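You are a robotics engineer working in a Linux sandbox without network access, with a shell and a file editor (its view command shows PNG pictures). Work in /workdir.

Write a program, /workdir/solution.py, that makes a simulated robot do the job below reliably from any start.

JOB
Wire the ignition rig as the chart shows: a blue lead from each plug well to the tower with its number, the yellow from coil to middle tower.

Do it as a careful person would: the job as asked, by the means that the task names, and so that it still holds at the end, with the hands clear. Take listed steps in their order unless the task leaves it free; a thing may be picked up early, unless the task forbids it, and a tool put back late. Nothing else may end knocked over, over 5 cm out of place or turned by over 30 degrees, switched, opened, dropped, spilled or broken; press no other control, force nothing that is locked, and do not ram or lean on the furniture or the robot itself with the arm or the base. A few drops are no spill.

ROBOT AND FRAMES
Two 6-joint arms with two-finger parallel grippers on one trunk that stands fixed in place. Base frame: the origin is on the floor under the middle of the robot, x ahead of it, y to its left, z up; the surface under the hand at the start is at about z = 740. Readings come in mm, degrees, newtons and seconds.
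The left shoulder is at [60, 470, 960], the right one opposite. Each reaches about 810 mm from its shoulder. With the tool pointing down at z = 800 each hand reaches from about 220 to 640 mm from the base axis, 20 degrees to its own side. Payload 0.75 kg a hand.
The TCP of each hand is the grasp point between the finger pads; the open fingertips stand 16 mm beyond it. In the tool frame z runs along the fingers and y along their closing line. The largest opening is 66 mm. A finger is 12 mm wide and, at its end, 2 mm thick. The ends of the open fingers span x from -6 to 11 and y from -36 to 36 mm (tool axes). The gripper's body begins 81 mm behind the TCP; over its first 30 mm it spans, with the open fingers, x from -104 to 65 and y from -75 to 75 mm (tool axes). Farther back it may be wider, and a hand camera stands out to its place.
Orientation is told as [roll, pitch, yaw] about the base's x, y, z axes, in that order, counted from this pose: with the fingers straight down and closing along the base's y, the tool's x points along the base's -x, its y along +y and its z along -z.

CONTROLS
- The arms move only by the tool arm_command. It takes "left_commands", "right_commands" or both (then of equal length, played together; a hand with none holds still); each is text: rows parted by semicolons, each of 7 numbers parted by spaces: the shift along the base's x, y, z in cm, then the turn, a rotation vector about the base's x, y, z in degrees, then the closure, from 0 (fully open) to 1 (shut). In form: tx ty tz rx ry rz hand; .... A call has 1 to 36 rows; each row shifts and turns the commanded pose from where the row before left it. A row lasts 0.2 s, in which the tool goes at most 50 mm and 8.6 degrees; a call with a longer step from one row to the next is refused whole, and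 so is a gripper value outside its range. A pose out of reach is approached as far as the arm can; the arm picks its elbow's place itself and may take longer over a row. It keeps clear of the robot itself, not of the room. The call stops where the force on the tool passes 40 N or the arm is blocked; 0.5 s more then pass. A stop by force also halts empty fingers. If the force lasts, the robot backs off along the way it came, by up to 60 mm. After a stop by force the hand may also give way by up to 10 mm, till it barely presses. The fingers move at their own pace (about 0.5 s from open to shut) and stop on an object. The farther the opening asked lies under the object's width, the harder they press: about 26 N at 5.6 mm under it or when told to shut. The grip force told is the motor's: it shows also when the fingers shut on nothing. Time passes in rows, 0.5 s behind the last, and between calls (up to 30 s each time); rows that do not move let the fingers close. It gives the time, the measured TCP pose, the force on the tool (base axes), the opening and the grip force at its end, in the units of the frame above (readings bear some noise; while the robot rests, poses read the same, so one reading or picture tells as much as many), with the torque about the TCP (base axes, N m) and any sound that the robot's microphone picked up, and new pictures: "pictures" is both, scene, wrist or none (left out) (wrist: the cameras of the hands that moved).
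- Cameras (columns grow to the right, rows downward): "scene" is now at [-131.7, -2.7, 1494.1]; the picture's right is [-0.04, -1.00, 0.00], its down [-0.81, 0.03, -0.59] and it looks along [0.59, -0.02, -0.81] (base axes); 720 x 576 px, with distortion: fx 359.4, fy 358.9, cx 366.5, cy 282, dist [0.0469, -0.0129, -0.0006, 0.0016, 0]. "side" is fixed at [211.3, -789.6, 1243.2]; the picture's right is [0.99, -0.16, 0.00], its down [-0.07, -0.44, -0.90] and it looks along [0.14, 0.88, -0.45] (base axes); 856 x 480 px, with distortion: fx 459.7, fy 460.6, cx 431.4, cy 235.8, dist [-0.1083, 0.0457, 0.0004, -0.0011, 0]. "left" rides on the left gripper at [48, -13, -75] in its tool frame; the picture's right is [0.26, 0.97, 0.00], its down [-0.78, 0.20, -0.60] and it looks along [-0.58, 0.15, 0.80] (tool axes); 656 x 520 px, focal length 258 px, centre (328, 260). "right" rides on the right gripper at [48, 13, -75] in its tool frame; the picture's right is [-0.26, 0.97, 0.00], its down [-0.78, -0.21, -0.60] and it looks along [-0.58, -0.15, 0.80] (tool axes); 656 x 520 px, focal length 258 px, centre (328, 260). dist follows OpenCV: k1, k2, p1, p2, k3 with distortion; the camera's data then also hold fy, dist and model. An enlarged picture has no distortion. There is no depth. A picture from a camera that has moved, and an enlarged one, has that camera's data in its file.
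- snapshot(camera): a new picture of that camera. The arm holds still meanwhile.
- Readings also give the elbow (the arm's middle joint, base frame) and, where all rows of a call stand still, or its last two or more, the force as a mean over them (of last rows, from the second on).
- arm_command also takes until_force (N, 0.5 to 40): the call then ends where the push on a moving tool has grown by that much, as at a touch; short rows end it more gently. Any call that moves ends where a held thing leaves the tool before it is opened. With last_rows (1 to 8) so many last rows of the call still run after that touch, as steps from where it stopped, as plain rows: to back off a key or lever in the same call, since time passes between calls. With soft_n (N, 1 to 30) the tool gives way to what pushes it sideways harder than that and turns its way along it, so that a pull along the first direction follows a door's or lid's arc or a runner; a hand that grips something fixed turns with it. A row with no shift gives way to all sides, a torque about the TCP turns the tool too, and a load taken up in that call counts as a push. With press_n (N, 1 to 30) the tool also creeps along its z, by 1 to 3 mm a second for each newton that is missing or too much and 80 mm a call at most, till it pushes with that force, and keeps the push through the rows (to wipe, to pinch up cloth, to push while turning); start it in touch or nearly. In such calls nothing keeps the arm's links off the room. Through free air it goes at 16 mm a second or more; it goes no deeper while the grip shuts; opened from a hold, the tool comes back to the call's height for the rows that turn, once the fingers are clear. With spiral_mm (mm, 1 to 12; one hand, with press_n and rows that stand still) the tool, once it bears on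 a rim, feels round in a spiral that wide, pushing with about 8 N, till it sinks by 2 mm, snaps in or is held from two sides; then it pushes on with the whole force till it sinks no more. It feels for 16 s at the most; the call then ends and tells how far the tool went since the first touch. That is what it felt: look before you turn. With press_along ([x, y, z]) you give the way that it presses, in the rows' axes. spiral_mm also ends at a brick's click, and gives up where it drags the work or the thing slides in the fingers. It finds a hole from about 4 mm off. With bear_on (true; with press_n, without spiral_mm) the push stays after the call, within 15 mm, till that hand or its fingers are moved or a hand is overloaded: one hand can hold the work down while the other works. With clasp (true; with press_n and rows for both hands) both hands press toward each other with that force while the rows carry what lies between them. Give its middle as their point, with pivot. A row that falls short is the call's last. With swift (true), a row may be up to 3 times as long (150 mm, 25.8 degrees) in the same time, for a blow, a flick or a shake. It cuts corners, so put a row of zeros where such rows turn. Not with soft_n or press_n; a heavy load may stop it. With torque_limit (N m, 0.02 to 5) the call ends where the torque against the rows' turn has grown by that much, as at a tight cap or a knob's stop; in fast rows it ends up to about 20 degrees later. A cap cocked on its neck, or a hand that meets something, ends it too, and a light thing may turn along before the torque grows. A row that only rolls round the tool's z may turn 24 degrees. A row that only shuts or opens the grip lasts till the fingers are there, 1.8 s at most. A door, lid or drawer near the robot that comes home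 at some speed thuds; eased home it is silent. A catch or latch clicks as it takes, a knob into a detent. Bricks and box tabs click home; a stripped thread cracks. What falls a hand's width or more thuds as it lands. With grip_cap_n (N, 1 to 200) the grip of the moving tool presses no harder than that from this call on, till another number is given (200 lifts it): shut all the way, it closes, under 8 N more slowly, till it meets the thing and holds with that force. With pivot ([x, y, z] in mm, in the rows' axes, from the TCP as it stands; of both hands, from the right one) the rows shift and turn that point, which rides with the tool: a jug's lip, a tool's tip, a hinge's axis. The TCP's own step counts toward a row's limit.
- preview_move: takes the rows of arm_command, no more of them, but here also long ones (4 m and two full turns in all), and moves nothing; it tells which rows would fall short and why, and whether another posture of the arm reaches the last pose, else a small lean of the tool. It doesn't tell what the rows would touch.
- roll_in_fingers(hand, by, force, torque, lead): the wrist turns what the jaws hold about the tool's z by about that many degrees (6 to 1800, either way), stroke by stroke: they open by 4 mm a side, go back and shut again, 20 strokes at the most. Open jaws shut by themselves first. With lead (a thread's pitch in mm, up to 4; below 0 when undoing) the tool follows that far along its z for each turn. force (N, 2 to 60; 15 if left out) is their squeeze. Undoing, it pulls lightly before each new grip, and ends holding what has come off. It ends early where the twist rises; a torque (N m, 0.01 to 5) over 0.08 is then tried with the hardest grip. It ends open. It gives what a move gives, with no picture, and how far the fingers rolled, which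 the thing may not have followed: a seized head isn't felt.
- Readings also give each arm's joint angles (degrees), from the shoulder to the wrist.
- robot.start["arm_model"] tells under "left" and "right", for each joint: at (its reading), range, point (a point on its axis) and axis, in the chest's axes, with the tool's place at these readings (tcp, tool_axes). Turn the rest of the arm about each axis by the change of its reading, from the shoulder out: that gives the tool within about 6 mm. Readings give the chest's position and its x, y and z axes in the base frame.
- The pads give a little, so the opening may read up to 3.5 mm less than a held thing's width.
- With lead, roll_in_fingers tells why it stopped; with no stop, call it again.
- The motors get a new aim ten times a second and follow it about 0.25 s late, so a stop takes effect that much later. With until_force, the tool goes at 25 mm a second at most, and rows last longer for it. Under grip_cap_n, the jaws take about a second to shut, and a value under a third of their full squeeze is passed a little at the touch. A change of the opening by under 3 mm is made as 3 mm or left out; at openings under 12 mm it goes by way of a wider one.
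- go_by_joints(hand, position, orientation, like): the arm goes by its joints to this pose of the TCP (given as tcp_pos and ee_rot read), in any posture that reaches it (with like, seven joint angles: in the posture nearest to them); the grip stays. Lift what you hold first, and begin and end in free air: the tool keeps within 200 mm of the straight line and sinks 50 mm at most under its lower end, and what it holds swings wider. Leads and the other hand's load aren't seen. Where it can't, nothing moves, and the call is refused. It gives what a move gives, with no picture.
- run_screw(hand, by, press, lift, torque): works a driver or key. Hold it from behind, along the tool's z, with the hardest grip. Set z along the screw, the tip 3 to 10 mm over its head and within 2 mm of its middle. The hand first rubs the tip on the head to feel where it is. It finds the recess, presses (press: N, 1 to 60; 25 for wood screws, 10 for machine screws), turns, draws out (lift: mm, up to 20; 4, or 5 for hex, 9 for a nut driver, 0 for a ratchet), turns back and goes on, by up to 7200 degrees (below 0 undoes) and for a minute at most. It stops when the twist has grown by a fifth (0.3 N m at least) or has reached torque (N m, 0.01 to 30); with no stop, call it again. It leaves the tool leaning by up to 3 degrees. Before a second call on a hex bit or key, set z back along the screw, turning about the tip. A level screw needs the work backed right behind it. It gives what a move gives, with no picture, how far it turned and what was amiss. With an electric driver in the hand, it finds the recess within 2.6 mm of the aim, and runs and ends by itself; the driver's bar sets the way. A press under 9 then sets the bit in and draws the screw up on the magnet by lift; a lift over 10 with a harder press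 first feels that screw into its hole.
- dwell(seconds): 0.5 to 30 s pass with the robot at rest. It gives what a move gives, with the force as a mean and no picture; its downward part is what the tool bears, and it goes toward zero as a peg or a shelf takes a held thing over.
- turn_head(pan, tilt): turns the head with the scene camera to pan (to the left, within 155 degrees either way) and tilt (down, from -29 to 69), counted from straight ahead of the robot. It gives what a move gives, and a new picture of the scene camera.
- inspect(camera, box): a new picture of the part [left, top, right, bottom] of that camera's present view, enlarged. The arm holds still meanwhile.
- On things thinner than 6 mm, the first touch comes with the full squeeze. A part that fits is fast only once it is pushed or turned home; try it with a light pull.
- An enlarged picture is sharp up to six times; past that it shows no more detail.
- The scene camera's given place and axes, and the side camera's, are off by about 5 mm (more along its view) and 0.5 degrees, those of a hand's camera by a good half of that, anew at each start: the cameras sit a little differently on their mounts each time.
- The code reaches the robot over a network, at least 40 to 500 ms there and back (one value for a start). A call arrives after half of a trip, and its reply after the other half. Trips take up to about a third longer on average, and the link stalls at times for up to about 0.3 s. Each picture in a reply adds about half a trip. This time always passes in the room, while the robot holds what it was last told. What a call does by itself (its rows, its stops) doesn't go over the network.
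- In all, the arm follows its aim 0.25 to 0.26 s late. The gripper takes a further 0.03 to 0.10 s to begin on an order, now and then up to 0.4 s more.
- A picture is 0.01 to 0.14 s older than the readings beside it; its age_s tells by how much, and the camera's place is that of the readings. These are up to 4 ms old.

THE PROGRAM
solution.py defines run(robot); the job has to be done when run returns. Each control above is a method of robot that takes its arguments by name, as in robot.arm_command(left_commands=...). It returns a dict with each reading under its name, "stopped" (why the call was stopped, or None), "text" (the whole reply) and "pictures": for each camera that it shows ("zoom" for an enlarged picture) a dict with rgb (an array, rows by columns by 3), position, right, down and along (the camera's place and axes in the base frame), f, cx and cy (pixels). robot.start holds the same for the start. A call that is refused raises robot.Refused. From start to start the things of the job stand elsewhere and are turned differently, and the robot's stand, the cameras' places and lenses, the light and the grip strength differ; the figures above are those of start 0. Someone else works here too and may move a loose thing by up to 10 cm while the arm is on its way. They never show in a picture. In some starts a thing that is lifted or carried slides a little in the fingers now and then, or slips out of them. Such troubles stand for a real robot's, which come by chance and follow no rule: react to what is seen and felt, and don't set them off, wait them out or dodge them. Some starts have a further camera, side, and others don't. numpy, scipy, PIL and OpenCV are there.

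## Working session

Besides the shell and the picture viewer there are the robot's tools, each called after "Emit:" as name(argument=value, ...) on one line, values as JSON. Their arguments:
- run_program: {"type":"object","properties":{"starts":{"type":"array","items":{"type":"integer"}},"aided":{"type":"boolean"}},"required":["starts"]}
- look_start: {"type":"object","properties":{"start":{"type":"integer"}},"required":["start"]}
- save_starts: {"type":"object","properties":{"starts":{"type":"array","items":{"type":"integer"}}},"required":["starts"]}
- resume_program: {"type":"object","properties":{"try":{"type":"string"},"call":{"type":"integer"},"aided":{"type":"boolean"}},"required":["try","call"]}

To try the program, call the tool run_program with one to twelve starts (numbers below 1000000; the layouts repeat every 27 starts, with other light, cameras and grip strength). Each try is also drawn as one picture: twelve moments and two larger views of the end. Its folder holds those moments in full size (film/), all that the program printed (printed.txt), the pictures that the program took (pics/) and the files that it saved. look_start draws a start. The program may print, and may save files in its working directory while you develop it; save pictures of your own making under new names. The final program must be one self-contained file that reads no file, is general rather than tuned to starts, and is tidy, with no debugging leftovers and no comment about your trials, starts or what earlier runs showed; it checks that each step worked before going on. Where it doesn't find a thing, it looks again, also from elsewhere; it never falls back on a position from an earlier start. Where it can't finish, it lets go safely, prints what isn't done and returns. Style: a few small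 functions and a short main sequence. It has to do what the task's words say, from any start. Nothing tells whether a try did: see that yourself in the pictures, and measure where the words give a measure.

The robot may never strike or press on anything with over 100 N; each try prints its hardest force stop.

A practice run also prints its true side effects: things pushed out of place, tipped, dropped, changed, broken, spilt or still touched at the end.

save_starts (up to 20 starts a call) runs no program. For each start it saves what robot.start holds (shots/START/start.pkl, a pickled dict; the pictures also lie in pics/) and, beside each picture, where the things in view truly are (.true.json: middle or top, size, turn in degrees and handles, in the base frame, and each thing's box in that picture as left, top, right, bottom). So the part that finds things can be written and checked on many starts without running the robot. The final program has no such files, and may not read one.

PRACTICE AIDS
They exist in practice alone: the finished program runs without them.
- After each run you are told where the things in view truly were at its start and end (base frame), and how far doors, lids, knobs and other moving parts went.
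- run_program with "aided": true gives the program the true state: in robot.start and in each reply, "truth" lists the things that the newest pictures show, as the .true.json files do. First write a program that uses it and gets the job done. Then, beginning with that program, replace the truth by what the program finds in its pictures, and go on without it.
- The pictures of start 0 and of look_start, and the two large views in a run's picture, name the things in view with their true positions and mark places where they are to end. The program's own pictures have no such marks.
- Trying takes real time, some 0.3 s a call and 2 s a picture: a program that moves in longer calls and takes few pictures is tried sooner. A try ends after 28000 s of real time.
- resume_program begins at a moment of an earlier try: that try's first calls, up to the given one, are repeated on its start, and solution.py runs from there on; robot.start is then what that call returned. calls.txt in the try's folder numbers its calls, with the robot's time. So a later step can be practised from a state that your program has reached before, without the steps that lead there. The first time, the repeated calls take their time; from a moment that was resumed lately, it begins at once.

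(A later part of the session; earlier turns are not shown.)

View /workdir/my/a.png

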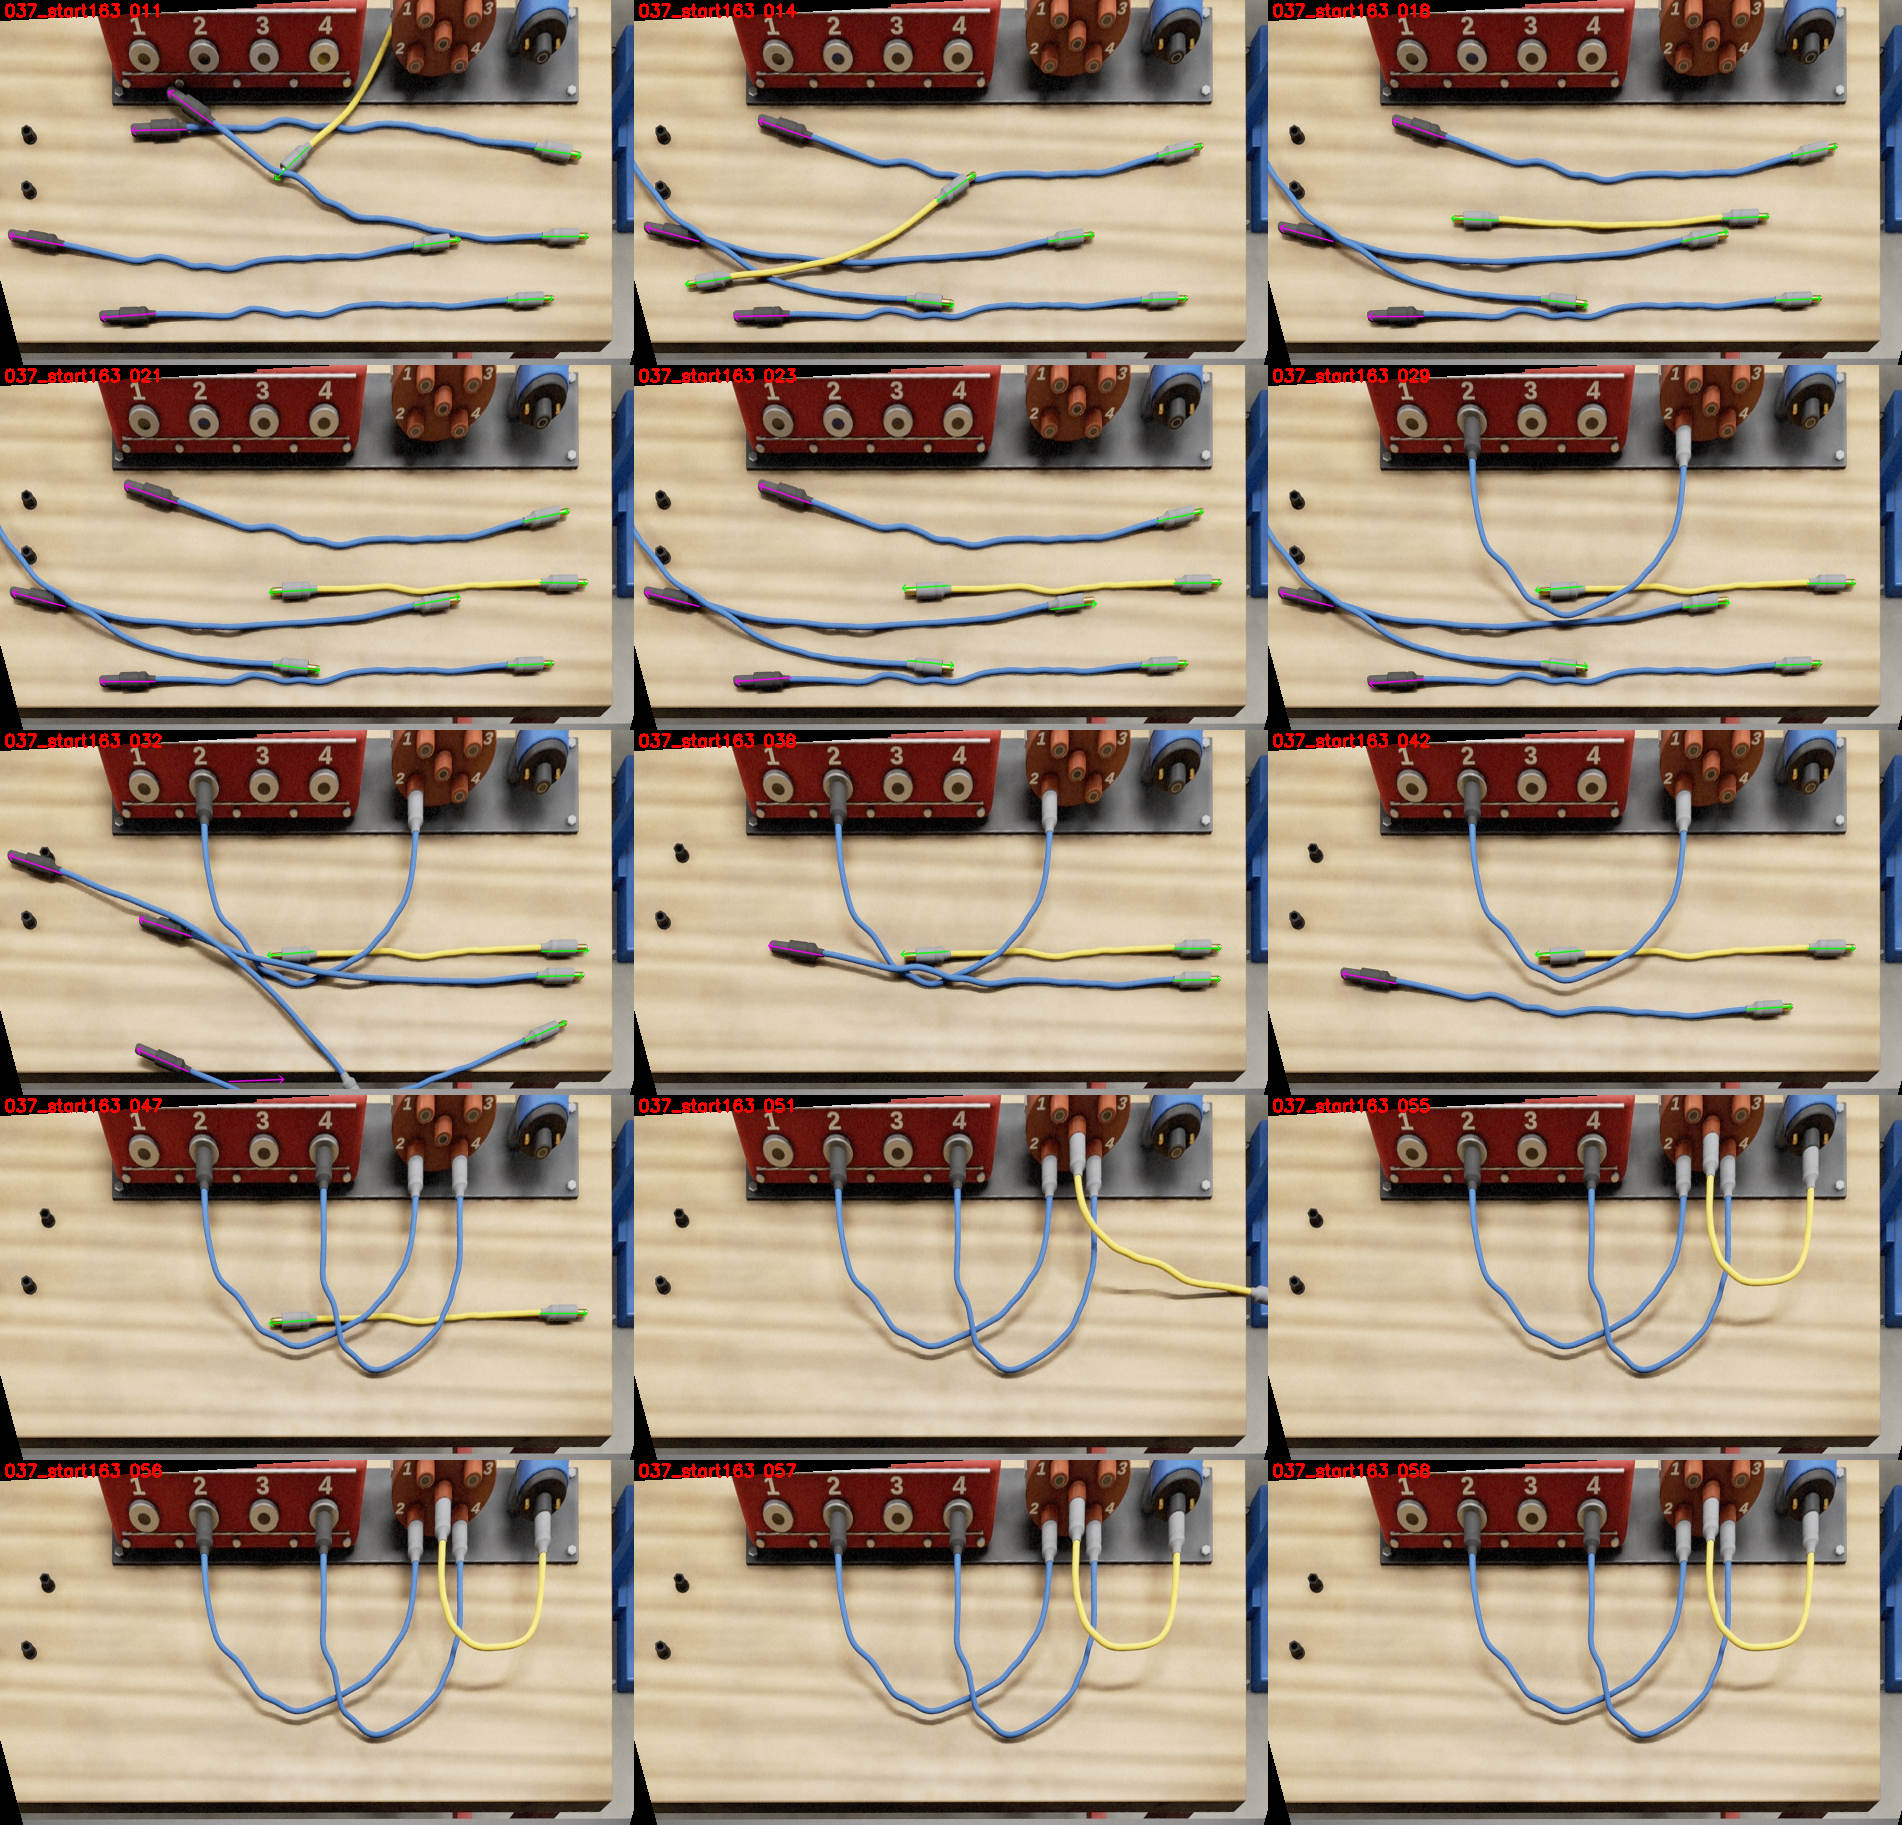

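```bash
cd /workdir; wc -l src/*.py; cat src/70_job.py
```

```text
  136 src/10_head.py
  121 src/20_view.py
  304 src/30_arm.py
   61 src/40_boot.py
  220 src/50_survey.py
  285 src/60_handle.py
  321 src/70_job.py
 1448 total
# ---------------------------------------------------------------- the job

FRONT = -275.0  # here a lifted lead is clear of the loops of the plugged ones
SPAN = 328.0  # from one boot of the slack yellow lead to the other
YELLOW_REST = np.array([-110, -165, 0]), -90  # here its right boot stays clear of the lower leads
MOST_TRIES = 4  # at a boot that stays where it is
UNLINKED = 18.0  # with this much doubt, two boots are not on one cable


class Job:
    """Each step gives True once its part is done, and is tried again till then."""

    def __init__(self, robot):
        self.robot, self.snapped, self.plugged = robot, set(), set()
        self.left, self.right = self.arms = Arm(robot, "left"), Arm(robot, "right")
        self.pans = itertools.cycle((0, 12, -12))
        self.couples = []  # where the boots of each blue lead have been seen
        _JOB.append(self)  # DEBUG
        self.rests = {}  # where each hand lays its boot down if a step fails
        self.misses, self.patience = [], 2  # where boots couldn't be taken, and how often a place is tried
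        self.clearings = []  # for which towers other leads have been pulled out of the way

    def persist(self, step, times):
        for _ in range(times):
            try:
                if step():
                    self.rests = {}
                    return True
            except (Failed, self.robot.Refused) as trouble:
                print(f"Setback: {trouble}.")
                log('TROUBLE', trouble)  # DEBUG
                with contextlib.suppress(self.robot.Refused):
                    self.clear_hands()
        return False

    def clear_hands(self):
        for arm in self.arms:
            if not arm.holds():
                let_go(arm)
        self.put_down()

    def put_down(self):
        if any(arm.holds() for arm in self.arms):
            lay({arm: self.rests[arm] for arm in self.arms if arm.holds()}, self.plugged)

    def find_rig(self):
        park(*self.arms)
        self.head = Head(self.robot)
        log('head', self.head.origin, turn_of(self.head.turned), self.head.quality)  # DEBUG
        if self.head.quality < 0.3:
            self.robot.turn_head(pan=next(self.pans), tilt=52)
            raise Failed("the rig is not to be seen")
        for arm in self.arms:
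            calibrate(arm, self.head)
            rise(arm)
            park(arm)
        return True

    def survey(self, colour=None):
        """Looks over the bench, and also from above if a boot of that colour's leads is missing."""
        head = self.head
        survey = Survey(head.view.eye, self.plugged)
        platform = apparent((np.array([170, 0, 833]) - head.origin) @ head.turned, head.view.eye)
        for ys in ((-270, 190), (90, 520)):
            survey.add(head.look(grid((-305, 50), ys, [0])), (BENCH - platform) @ head.turned[0] > 0)
        for arm, y in ((self.right, -110), (self.left, 340)):
            if survey.lacks(colour):
                arm.opening = OPEN
                travel({arm: overhead(arm, (np.array([-160, y, 0]), attitude(0, -12)), 270)}, 45)
                tcp, axes = arm.pose
                shown = arm.shows((BENCH.reshape(-1, 3) + 12 * X - tcp) @ axes).reshape(BENCH.shape[:2])
                survey.add(arm.look(), shown & (BENCH[..., 0] < -90) & (np.abs(BENCH[..., 1] - y) < 260))
                park(arm)
        log('survey', dump('survey', [v for v, _ in survey.views], shown=[np.packbits(s) for _, s in survey.views], plugged=set(self.plugged), boots=[b.__dict__ for b in survey.boots]), len(survey.views), ' '.join('%s%s(%d,%d)%d' % (b.colour[0], b.kind[0], *b.place[:2], yaw_of(b.axis)) for b in survey.boots))  # DEBUG
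        return survey

    def missed(self, boot):
        return sum(np.linalg.norm(boot.place - place) < 15 for place in self.misses)

    def can_take(self, arm, boot, tilts=TILTS):
        return self.missed(boot) < self.patience and grasp_axes(arm, boot, self.plugged, tilts) is not None

    def take(self, arm, boot, tilts=TILTS):
        if self.missed(boot) >= MOST_TRIES:
            raise Failed("a boot can't be taken")
        self.misses.append(boot.place)
        take(arm, boot, self.plugged, tilts)
        self.misses.pop()

    def connect(self, arm, name):
        plug(arm, name)
        self.snapped.add(name)
        self.plugged.add(name)
        self.misses, self.patience = [], 2
        del self.rests[arm]

    def check(self):
        """Looks whether the boots that have snapped in are still in their sockets."""
        self.plugged = set()
        for ys in ((-150, 60), (100, 380)):
            names = [name for name in self.snapped if ys[0] < SOCKETS[name][1] < ys[1]]
            if names:
                view = self.head.look(grid((-60, 20), ys, (30, 120))).vivid()
                self.plugged.update(name for name in names if looks_plugged(view, name))
        log('check', len(self.plugged))  # DEBUG

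    def yellow_lead(self, survey):
        """The left and the right boot of the loose yellow lead."""
        boots = survey.ends("yellow", "gray")[:2] or survey.overhanging("yellow")
        if not boots:
            raise Failed("the yellow lead is not to be seen")
        return sorted(boots if len(boots) > 1 else [*boots, survey.far_end(*boots)], key=lambda boot: -boot.place[1])

    def blue_leads(self, survey, begun=()):
        """The blue leads that are loose or begun, as (black boot, gray boot), those nearest to the rig first."""
        blacks, grays = ([boot for boot in begun if boot.kind == kind] + survey.ends("blue", kind)
                         for kind in ("black", "gray"))
        doubts = np.zeros((len(blacks), len(grays)))
        for i, black in enumerate(blacks):
            for j, (doubt, _) in enumerate(survey.link(black, grays)):
                known = any(np.abs(couple - (black.place, grays[j].place)).max() < 15 for couple in self.couples)
                doubts[i, j] = min(doubt - 4 * known, UNLINKED)
        log('doubts', doubts.round(1).tolist())  # DEBUG
        leads = [(blacks[i], grays[j]) for i, j in zip(*linear_sum_assignment(doubts)) if doubts[i, j] < UNLINKED]
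        self.couples += [np.array([black.place, gray.place]) for black, gray in leads]
        if survey.lacks("blue") or len(leads) < sum(f"well {number}" not in self.plugged for number in range(1, 5)):
            paired = [boot for lead in leads for boot in lead]
            for boot in (boot for boot in blacks + grays if boot not in paired):
                end = survey.far_end(boot)
                if all(np.linalg.norm(end.place - other.place) > 32 for other in paired):
                    leads.append((boot, end) if boot in blacks else (end, boot))
        return sorted(leads, key=lambda lead: -lead[0].place[0] - lead[1].place[0])

    def uppermost_first(self, survey, leads):
        """The leads, with each that lies across another put before it."""
        courses, order = {lead: survey.course(*lead) for lead in leads}, list(leads)
        for a, b in itertools.combinations(leads, 2):
            ends = crossing(courses[a], courses[b]), crossing(courses[b], courses[a])
            if ends[0] is not None and ends[1] is not None and order.index(a) < order.index(b):
                view = self.head.look(np.vstack(ends)[:, None] + grid((-20, 20), (-20, 20), [0]))
                log('crossing', dump('x', view, a=courses[a], b=courses[b]), ends[0].mean(0), sheen(view, ends[0]), sheen(view, ends[1]))  # DEBUG
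                if sheen(view, ends[1]) > 1.4 * sheen(view, ends[0]):
                    order.insert(order.index(a), order.pop(order.index(b)))
        return order

    def just_laid(self, lead):
        return any(np.linalg.norm(boot.place - place) < 30 for boot in lead for place, _ in self.rests.values())

    def tug(self, arm, boot, rest, height=130.0):
        """Pulls a lead by one boot, which is lifted that high and laid down at the rest."""
        log('tug', arm.side, rest)  # DEBUG
        self.rests = {arm: rest}
        self.take(arm, boot, ANY_TILTS)
        draw_back(arm)
        lift([arm], height)
        if height > HIGH:
            guide(arm, [(*rest[0][:2], height, rest[1])])
        lay(self.rests, self.plugged)

    def fetch(self, survey, lead, tilts):
        """Lifts a lead by both its boots (left, right). If one is hard to get at or is turned back, the lead is pulled
        away from there by the other instead. False if neither can be taken."""
        boots = dict(zip(self.arms, lead))
        handy = {arm: arm.sign * boot.axis[1] > -0.4 and self.can_take(arm, boot, tilts) for arm, boot in boots.items()}
        if all(handy.values()) and lead[0].place[1] - lead[1].place[1] > 220:
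            for arm, boot in boots.items():
                self.take(arm, boot, tilts)
            lift(self.arms)
            return True
        for arm, other in sorted(zip(self.arms, lead[::-1]), key=lambda choice: not handy[choice[0]]):
            rest = survey.spot(-205 if other.place[0] > -140 else -85, 120 + 310 * arm.sign, 90 * arm.sign)
            if self.can_take(arm, boots[arm], ANY_TILTS) and np.linalg.norm(rest[0] - boots[arm].place) > 50:
                self.tug(arm, boots[arm], rest)
                return True
        return False

    def free_lane(self, survey, cables):
        """Where the yellow lead's right boot is to lie so that the lead, laid straight, keeps off these cables."""
        places = grid(range(-246, -49, 2), range(-190, -149, 5), [0])
        apart = np.minimum(np.abs(places[:, :1] - cables[cables[:, 1] < 230, 0]).min(1), 55)
        place = survey.roomiest(places, -90, 0.4 * apart - 0.02 * np.linalg.norm(places - YELLOW_REST[0], axis=1))
        while place[1] < 0 and not self.left.reaches((place + (0, SPAN - 10, 130), attitude(90, 30))):
            place = place + 10 * Y
        return place

    def ready_yellow(self):
        """Lays the yellow lead so that the lower leads can be taken, and won't cover its right boot when plugged."""
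        survey = self.survey("yellow")
        left, right = self.yellow_lead(survey)
        leads = self.uppermost_first(survey, self.blue_leads(survey))
        lower = np.vstack([X] + [survey.course(*lead) for lead in leads[:2]])
        log('covers', on_bench(survey.charts["yellow"], lower[None]).max(), survey.covers((left, right), lower))  # DEBUG
        if survey.covers((left, right), lower) or not self.can_take(self.right, right, ANY_TILTS):
            place = self.free_lane(survey, lower)
            self.rests = {self.left: (place + SPAN * Y, 90), self.right: (place, -90)}
            log('lane', place)  # DEBUG
            self.fetch(survey, (left, right), ANY_TILTS)
            self.put_down()
        elif right.place[1] > -130 or right.place[0] > -38 or not self.can_take(self.right, right):
            self.tug(self.right, right, survey.spot(np.clip(right.place[0], -215, -78), -165, -90))
        else:
            return True
        return False

    def wire_next(self):
        """Works on the first lead that isn't in at both ends."""
        self.check()
        names = next((names for names in ORDER if not self.plugged.issuperset(names)), None)
        if names is None:
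            return True
        begun = [seated(name) for name in names if name in self.plugged]
        if names[0] not in self.plugged and any(SOCKETS[name][2] > SOCKETS[names[0]][2] + 20 for name in self.plugged):
            raise Failed(f"{names[0]} is covered by the leads above it")
        if "coil" in names:
            self.wire_yellow(begun, next(name for name in names if name not in self.plugged))
        else:
            self.wire_blue(begun, *names)
        return False

    def wire_yellow(self, begun, name):
        arm = self.right
        if begun:
            self.rests = {arm: (np.array([-125, -262, 0]), -95)}
            self.take(arm, self.survey().far_end(*begun))
            lift([arm], 100)
        else:
            left, right = self.yellow_lead(self.survey("yellow"))
            self.rests = {arm: YELLOW_REST}
            if self.can_take(arm, right):
                self.take(arm, right)
            elif self.can_take(arm, right, ANY_TILTS):
                self.tug(arm, right, YELLOW_REST)
                return
            elif self.can_take(arm, left):
                self.take(arm, left)
            else:
                self.patience = MOST_TRIES
                raise Failed("the yellow lead can't be taken")
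            draw_out(arm)
            self.rests = {arm: (np.array([-90, 165, 58]), 90)}
        try:
            self.connect(arm, name)
        except Failed:
            if arm.holds() and not begun:
                draw_in(arm)
            raise

    def wire_blue(self, begun, tower, well):
        survey = self.survey("blue")
        leads = [lead for lead in self.blue_leads(survey, begun) if set(begun) <= set(lead)]
        leads = sorted(self.uppermost_first(survey, leads), key=lambda lead: not self.just_laid(lead))
        if begun or self.clearings.count(tower) > 2 or not self.make_room(survey, leads, tower, well):
            self.fetch_blue(survey, leads, begun)
        if self.right.holds() and self.left.holds():
            self.carry(SOCKETS[tower])
        if self.right.holds():
            self.connect(self.right, tower)
        if self.left.holds():
            self.rests = {self.left: survey.spot(-160, SOCKETS[tower][1] + 375, 90)}
            self.connect(self.left, well)

    def fetch_blue(self, survey, leads, begun):
        """Lifts the loose boots of the first lead that allows it, or else moves a lead to where it may."""
        for black, gray in leads:
            lane = np.clip((black.place[0] + gray.place[0]) / 2, -215, -190 if self.plugged else -85)
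            self.rests = {self.left: survey.spot(lane, 395, 90), self.right: survey.spot(lane, -85, -90)}
            if begun:
                arm, boot = (self.left, black) if gray in begun else (self.right, gray)
                self.take(arm, boot)
                lift([arm])
            if begun or self.fetch(survey, (black, gray), TILTS):
                return
        for arm, boot in (choice for lead in leads for choice in zip(self.arms, lead)):
            if self.can_take(arm, boot, ANY_TILTS):
                self.pull_free(survey, arm, boot)
                return
        self.patience = MOST_TRIES
        raise Failed("no blue lead can be taken")

    def make_room(self, survey, leads, tower, well):
        """Pulls a blue lead whose boot lies under a loop, or will when its turn comes. False if there is no need."""
        coming = self.plugged.union((tower, well), ("tower middle", "coil") if tower == "tower 4" else ())
        for lead in leads:
            for arm, boot, other in zip(self.arms, lead, lead[::-1]):
                caught = under_loop(other, self.plugged)
                due = caught or (lead != leads[0] and under_loop(boot, coming))
                if due and not under_loop(boot, self.plugged) and self.can_take(arm, boot, ANY_TILTS):
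                    self.clearings.append(tower)
                    if caught:
                        self.pull_free(survey, arm, boot)
                    else:
                        lane = np.clip(boot.place[0], -215, -85)
                        self.tug(arm, boot, survey.spot(lane, 120 + 280 * arm.sign, 90 * arm.sign))
                    self.rests = {}
                    return True
        return False

    def pull_free(self, survey, arm, boot):
        """Lifts one boot of a blue lead so high that the other comes away from where it can't be taken."""
        self.tug(arm, boot, survey.spot(-210, 120 + 310 * arm.sign, 90 * arm.sign), HANG)

    def carry(self, tower):
        """Brings the blue lead in the hands before the rig, around and over the leads that are in."""
        if self.plugged:
            middle = np.mean([arm.pose[0][1] for arm in self.arms])
            travel({arm: arm.holding(np.array([FRONT, middle + 230 * arm.sign, HIGH]), 90 * arm.sign)
                    for arm in self.arms}, 20)
        travel({self.right: self.right.holding(np.array([-90, tower[1] - 20, HIGH]), 0),
                self.left: self.left.holding(np.array([-90, tower[1] + 340, HIGH]), 25)}, 20)


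def run(robot):
    job = Job(robot)
    if job.persist(job.find_rig, times=6):
        job.persist(job.ready_yellow, times=5)
        job.persist(job.wire_next, times=30)
    job.survey("blue")  # DEBUG
    missing = [name for name in SOCKETS if name not in job.plugged]
    print("Not plugged: " + ", ".join(missing) if missing else "All five leads are plugged in.")
```

```bash
cd /workdir; cat src/60_handle.py
```

```text
# ---------------------------------------------------------------- taking, laying and plugging a boot

HIGH = 175.0  # the hands travel at this height
HANG = 380.0  # held at this height, the yellow lead hangs free
LOWERING = [(-100, 10, 340, 90), (-90, 40, 260, 90), (-85, 80, 180, 90)]  # lays its free end out to the right
TILTS = (20, 12, 28)  # of the fingers toward the tip of a boot that is to be plugged
ANY_TILTS = (*TILTS, 0, 40, -12, -24)  # for a boot that is only to be moved
LEANS = range(-35, 36, 5)
RIG_BOXES = [((0, 90, 0), (200, 390, 132)), ((0, -37, 0), (200, 37, 117)), ((18, -60, 0), (200, 60, 139)),
             ((0, -132, 0), (200, -108, 76)), ((20, -150, 0), (200, -90, 94)), ((0, -190, -9), (200, 400, 2))]
FINGER = np.array([(-1, 1, 16), (9, 1, 16), (-5, 19, -10), (12, 19, -10), (-11, 42, -45), (16, 42, -45)])
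PALM = np.vstack([grid((-20, 0, 20), (-75, 75), (-81, -111)), grid((-104, -75, -45, 70), (-30, 0, 30), [-81])])


def hand_points(opening):
    finger = FINGER + opening / 2 * Y
    return np.vstack([finger, finger * (1, -1, 1), PALM])


def clearance(pose, plugged):
    """How far the half open hand stays from the rig and the boots in it."""
    boxes = np.array(RIG_BOXES + [(SOCKETS[name] - (55, 10, 200), SOCKETS[name] + 10) for name in plugged], float)
    points = (pose[0] + hand_points(28) @ pose[1].T)[:, None]
    return np.maximum(boxes[:, 0] - points, points - boxes[:, 1]).max(2).min()


def straddle(boot, axes, opening, above):
    """The pose at which the fingers are on both sides of a lying boot, their lowest corner that far above the bench."""
    lowest = ((hand_points(opening) - (3, 0, 16)) @ axes[2]).min()
    depth = min((boot.radius - above + lowest) / -axes[2, 2], 8)
    return boot.place - axes @ (3, 0, 16 - depth), axes


def grasp_axes(arm, boot, plugged, tilts=TILTS):
    """The most upright way of holding the hand at the boot that is in reach and clear of the rig and the robot."""
    options = []
    for tilt, lean in itertools.product(tilts, LEANS):
        pose = straddle(boot, attitude(yaw_of(boot.axis), tilt + boot.tilt(), lean), 20, 0)
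        gap = clearance(pose, plugged)
        if gap > 3:
            options.append((abs(lean) * (1 + abs(tilt) / 25) + abs(tilt - 20) / 2 + 3 * max(0, 10 - gap), pose))
    for margin, (_, (tcp, axes)) in itertools.product((8, 3), sorted(options, key=lambda option: option[0])):
        far = (arm.turned @ tcp + arm.origin)[0] + (PALM @ axes[0]).min() > 200
        in_reach = arm.reaches((tcp, axes)) and arm.reaches((tcp + 45 * Z, axes))
        if in_reach and (far or arm.allows((tcp - margin * (X + Z), axes))):
            return axes
    return None


def overhead(arm, pose, height=HIGH):
    """The pose raised to that height; as far as the reach asks, it leans less and is drawn toward the shoulder."""
    tcp, axes = np.r_[pose[0][:2], height], pose[1]
    inward = unit((arm.pivots[1] - arm.origin) @ arm.turned - tcp) * (1, 1, 0)
    upright = np.degrees(np.cross(axes[:, 1], unit(axes[:, 1] * (1, 1, 0))))
    choices = sorted(grid(range(0, 120, 15), (0, 0.5, 1)), key=lambda choice: choice @ (1, 40))
    poses = [(tcp + drawn * inward, turn(share * upright) @ axes) for drawn, share in choices]
    return next(filter(arm.reaches, poses), poses[0])


def rise(*arms):
    move({arm: (arm.pose[0] + 15 * Z - 30 * arm.pose[1][:, 2], arm.pose[1]) for arm in arms}, 15)
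    move({arm: overhead(arm, arm.pose, max(HIGH, arm.pose[0][2])) for arm in arms})


def let_go(*arms):
    for arm in arms:
        arm.opening, arm.held = 27.0, None
    drive({arm: arm.aim for arm in arms})
    rise(*arms)
    park(*arms)


def look_closely(arm, boot):
    """The boot as the hand's camera sees it, lying on the bench or else propped up on other leads."""
    view = arm.look(boot.surroundings(30))
    raw = view  # DEBUG
    view = view.vivid()
    propped = [(Boot(boot.kind, boot.place + up * (Z - 0.6 * X), heading(yaw_of(boot.axis), pitch)), 2)
               for up, pitch in grid((8, 20), (-22, 0, 22))]
    for guesses, least in (([(boot, 1), (boot, 2), (boot, 2.5)], 0.22), (propped, 0.31)):
        fits = [guess.fitted(view, wide * np.array([3, 3, 2, 3, 4]), 5 * wide) for guess, wide in guesses]
        seen = max((fit.fitted(view, [2, 1, 2, 4, 2], 2) for fit in fits), key=lambda fit: fit.quality)
        log('take', dump('take', raw, b=seen.__dict__, b0=boot.__dict__), arm.side, seen.kind, seen.place, 'off', seen.place - boot.place, 'yaw %.0f pitch %.0f' % (yaw_of(seen.axis), seen.tilt()), 'q', seen.quality, arm.pose[1][:, 2].round(2).tolist())  # DEBUG
        if seen.quality > least:
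            return seen
    raise Failed("a boot doesn't lie where it seemed to")


def take(arm, boot, plugged, tilts=TILTS):
    """Grips a boot where it lies, after a close look at it."""
    axes, arm.opening = grasp_axes(arm, boot, plugged, tilts), 2 * boot.radius + 10
    if axes is None:
        raise Failed("a boot lies out of reach")
    hover = straddle(boot, axes, arm.opening, 0)[0] + 42 * np.cross(boot.axis, axes[:, 1]), axes
    travel({arm: overhead(arm, hover)}, 45)
    travel({arm: (hover[0] + 20 * Z, axes)})
    travel({arm: hover})
    seen = look_closely(arm, boot)
    axes = grasp_axes(arm, seen, plugged, tilts)
    if axes is None:
        raise Failed("a boot lies out of reach")
    tcp = straddle(seen, axes, arm.opening, 1.5)[0]
    travel({arm: (tcp + 26 * Z, axes)})
    arm.glide((tcp, axes), -Z, 14 * Z)
    arm.grip(2 * seen.radius + 1)
    arm.glide(straddle(seen, axes, 16, 1), -Z, 14 * Z)
    tcp, axes = arm.pose
    arm.grip(0)
    log('held', (seen.place - tcp) @ axes, arm.gap)  # DEBUG
    if not 7 < arm.gap < 2 * seen.radius - 2:
        raise Failed("the fingers have missed a boot")
    arm.held = Boot(seen.kind, (seen.place - tcp) @ axes * (1, 0, 1), seen.axis @ axes * (1, 0, 1))
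    if arm.held.place[2] > 17.5:
        raise Failed("the fingers hold a boot by its top only")


def draw_back(arm):
    """Draws the taken boot out from under whatever lies on its tip."""
    tcp, axes = arm.pose
    travel({arm: (tcp - 22 * axes @ arm.held.axis + 7 * Z, axes)}, 10)


def lift(arms, height=130.0):
    """Lifts the boots that the hands have taken, with their cable slack."""
    poses = {arm: (arm.pose[0] - 12 * arm.pose[1] @ arm.held.axis + 45 * Z, arm.pose[1]) for arm in arms}
    travel(poses, 15)
    travel({arm: overhead(arm, pose, height) for arm, pose in poses.items()}, 20)


def guide(arm, waypoints):
    """Carries the held boot through the (x, y, z, yaw)."""
    for *place, yaw in waypoints:
        travel({arm: overhead(arm, arm.holding(np.array(place), yaw), place[2])}, 20)


def draw_out(arm):
    """Pulls the yellow lead out from under the others and up till it hangs free, turns it round, and lowers it before
    the middle tower so that its free end comes to lie at the bench's right edge."""
    boot = arm.held.moved(*arm.pose)
    x, y, yaw = min(boot.place[0], -70), boot.place[1], yaw_of(boot.axis)
    up = [(x, -215, 70, -90), (x - 20, -225, HANG, -90)] if yaw < -40 else [(x, y, 130, yaw), (-130, y, HANG, yaw)]
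    across = [(-130, -120, HANG, 0)] if yaw < 0 else []
    guide(arm, up + across + LOWERING + [(-80, 70, 120, 90), (-77, 20, 110, 45)])


def draw_in(arm):
    """Lifts the yellow lead's free end steeply back onto the bench; dragged, its boot would catch on the edge."""
    guide(arm, [(-75, -15, 150, 0), (-100, -130, 280, 0), (-120, -120, HANG, 0)] + LOWERING)


def lying(arm, place, yaw, plugged):
    """The pose that holds the boot just above that place of the bench."""
    boot = Boot(arm.held.kind, place + (arm.held.radius + 4) * Z, heading(yaw))
    for tilts in ([arm.held.tilt()], TILTS):
        axes = grasp_axes(arm, boot, plugged, tilts)
        if axes is not None:
            return boot.place - axes @ arm.held.place, axes
    return arm.holding(boot.place + 15 * Z, yaw)


def lay(places, plugged):
    """Lays the held boots down, each at its (place, yaw) or where the way there is barred, and lets go."""
    poses = {arm: lying(arm, *place, plugged) for arm, place in places.items()}
    if not move({arm: overhead(arm, pose, 130) for arm, pose in poses.items()}, 20):
        boots = {arm: arm.held.moved(*arm.pose) for arm in places if arm.holds()}
        poses = {arm: lying(arm, np.minimum(boot.place, (-85, 430, 0)), yaw_of(boot.axis), plugged)
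                 for arm, boot in boots.items()}
    for height in (25, 8, 0):
        if not poses or not move({arm: (tcp + height * Z, axes) for arm, (tcp, axes) in poses.items()}, 20):
            break
    let_go(*places)


def sight(arm, name):
    """Looks between the fingers: notes how the boot sits in them, and gives the place of the socket if it is seen."""
    mouth = SOCKETS[name]
    view = arm.look(np.vstack([*arm.held.moved(*arm.pose).surroundings(14), mouth - 25 * Z]))
    view.edges(1)
    near, squash = view.within(arm.pose), min(1, (arm.gap + 2.5) / (2 * arm.held.radius))
    guesses = [Boot(arm.held.kind, arm.held.place, heading(180, tilt)) for tilt in (-15, -3, 9, 21, 33)] + [arm.held]
    fits = [guess.fitted(near, [4, 0.5, 2.5, 4, 1], 6, arm.shows, squash) for guess in guesses]
    held = max(fits, key=lambda fit: fit.quality).fitted(near, [1.5, 0.5, 1.5, 3, 1], 2, arm.shows, squash)
    tcp, axes = arm.pose
    points, tangents = outline([socket_solid(name)], view.eye, 0.8, [held.moved(tcp, axes).solid])
    shown = arm.shows((points - tcp) @ axes)

    def score(shifts, blur):
        return (view.match(points + shifts[:, None], tangents, blur) * shown).sum(1) / (shown.sum() + 1)

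    shift, quality = search(score, np.zeros(3), [0.8, 2.5, 2.5], np.geomspace(6, 1, 12), 200)
    log('sight', dump('sight', view, h=held.__dict__, pose=arm.pose, pts=points[shown] + shift, gap=arm.gap, name=name, h0=arm.held.__dict__), name, 'held', held.place, 'tilt %.0f' % np.degrees(np.arcsin(held.axis[2])), 'dtip', held.tip - arm.held.tip, held.quality, 'socket', shift, quality, 'gap', arm.gap)  # DEBUG
    arm.held = held
    return mouth + shift if quality > 0.07 else None


def facing(arm, tip):
    """The pose that points the held boot into the rig with its tip at that place, as upright as the reach allows."""
    home = tip * (0, 1, 1) - (GRIP - 15) * X
    leans = -arm.sign * np.arange(0, 41, 4)
    lean = next((lean for lean in leans if arm.reaches(arm.holding(home, 0, lean))), leans[-1])
    axes = arm.holding(tip, 0, lean)[1]
    return tip - axes @ arm.held.tip, axes


def line_up(arm, name):
    """Brings the held boot in line with the socket, just short of it. Gives the socket's place."""
    for limit in (1.8, 1.8, 3, 5):
        tcp, axes = facing(arm, SOCKETS[name])
        travel({arm: (tcp - 42 * X, axes)}, 20)
        travel({arm: (tcp - 27 * X, axes)})
        arm.glide((tcp - 10 * X, axes), X, arm.held.tip)
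        arm.grip(0)
        mouth = sight(arm, name)
        if not arm.holds() or arm.held.quality < 0.2 or not (-9 < arm.held.place[0] < 14 and 7 < arm.held.tilt() < 38):
            raise Failed("a boot sits badly in the fingers")
        boot = arm.held.moved(*arm.pose)
        facing_it = mouth is not None and np.linalg.norm((boot.tip - mouth)[1:]) < 7
        if facing_it and boot.axis[0] > np.cos(np.radians(limit)):
            return mouth
    raise Failed(f"a boot won't line up with {name}")


def enter(arm, mouth):
    """Sets the tip of the held boot into the mouth. Gives how the joints lag on that way when they bear nothing."""
    tip, axes = arm.held.tip, arm.pose[1]
    arm.glide((mouth - 2 * X - axes @ tip, axes), X, tip)
    lag = arm.lag
    arm.glide((mouth + 5 * X - axes @ tip, axes), X, tip)
    return lag


def push_home(arm, mouth, lag):
    """Pushes the entered boot along the socket, harder where it sticks, till it snaps in, and then once more."""
    force, axes = 8, arm.pose[1]
    while force < 33:
        before = arm.held.moved(*arm.pose)
        place = before.place + (mouth - before.place) * (0, 0.5, 0.5)
        moving = arm.press((place - axes @ arm.held.place, axes), lag, force)
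        tip = arm.held.moved(*arm.pose).tip
        log('  push', force, tip - mouth, (arm.held.moved(*arm.pose).place - mouth)[1:], turn_of(arm.pose[1] @ axes.T), arm.force)  # DEBUG
        if "snap" in arm.heard:
            arm.press((arm.pose[0] + X, axes), lag, min(force, 17))
            log('SNAP', force, tip - mouth, arm.held.moved(*arm.pose).tip - mouth)  # DEBUG
            return True
        astray = np.linalg.norm((tip - mouth)[1:]) > 6 or tip[0] - mouth[0] > arm.held.reach - GRIP + 5
        if not moving or astray or (force > 10 and tip[0] - mouth[0] < 3.5):
            break
        force += 3 * (tip[0] - before.tip[0] < 0.8)
    log('NOSNAP', force, tip - mouth)  # DEBUG
    return False


def withdraw(arm, mouth, lag):
    """Pulls the held boot straight out of the socket's mouth."""
    axes = arm.pose[1]
    lag = lag - 2 * arm.friction()
    force = 0
    for _ in range(20):
        before = arm.held.moved(*arm.pose)
        if not arm.press((before.place - 2 * X - axes @ arm.held.place, axes), lag, -force):
            break
        tip = arm.held.moved(*arm.pose).tip
        log('  pull', force, tip - mouth)  # DEBUG
        if tip[0] < mouth[0] + 1:
            drive({arm: arm.joints + lag})
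            break
        force = min(force + 4 * (before.tip[0] - tip[0] < 1.5), 28)


def plug(arm, name):
    """Plugs the held boot into the socket and lets go of it."""
    travel({arm: overhead(arm, facing(arm, SOCKETS[name] - 42 * X), SOCKETS[name][2] + 70)}, 20)
    for offset in (0 * Z, 0 * Z, 1.4 * Z, -1.4 * Z, 1.4 * Y, -1.4 * Y):
        mouth = line_up(arm, name)
        lag = enter(arm, mouth + offset)
        if push_home(arm, mouth + offset, lag):
            drive({arm: arm.joints + lag - arm.friction()})
            arm.slack = np.zeros(6)
            let_go(arm)
            return
        withdraw(arm, mouth, lag)
    travel({arm: facing(arm, SOCKETS[name] - 42 * X)}, 20)
    raise Failed(f"a boot won't go into {name}")
```

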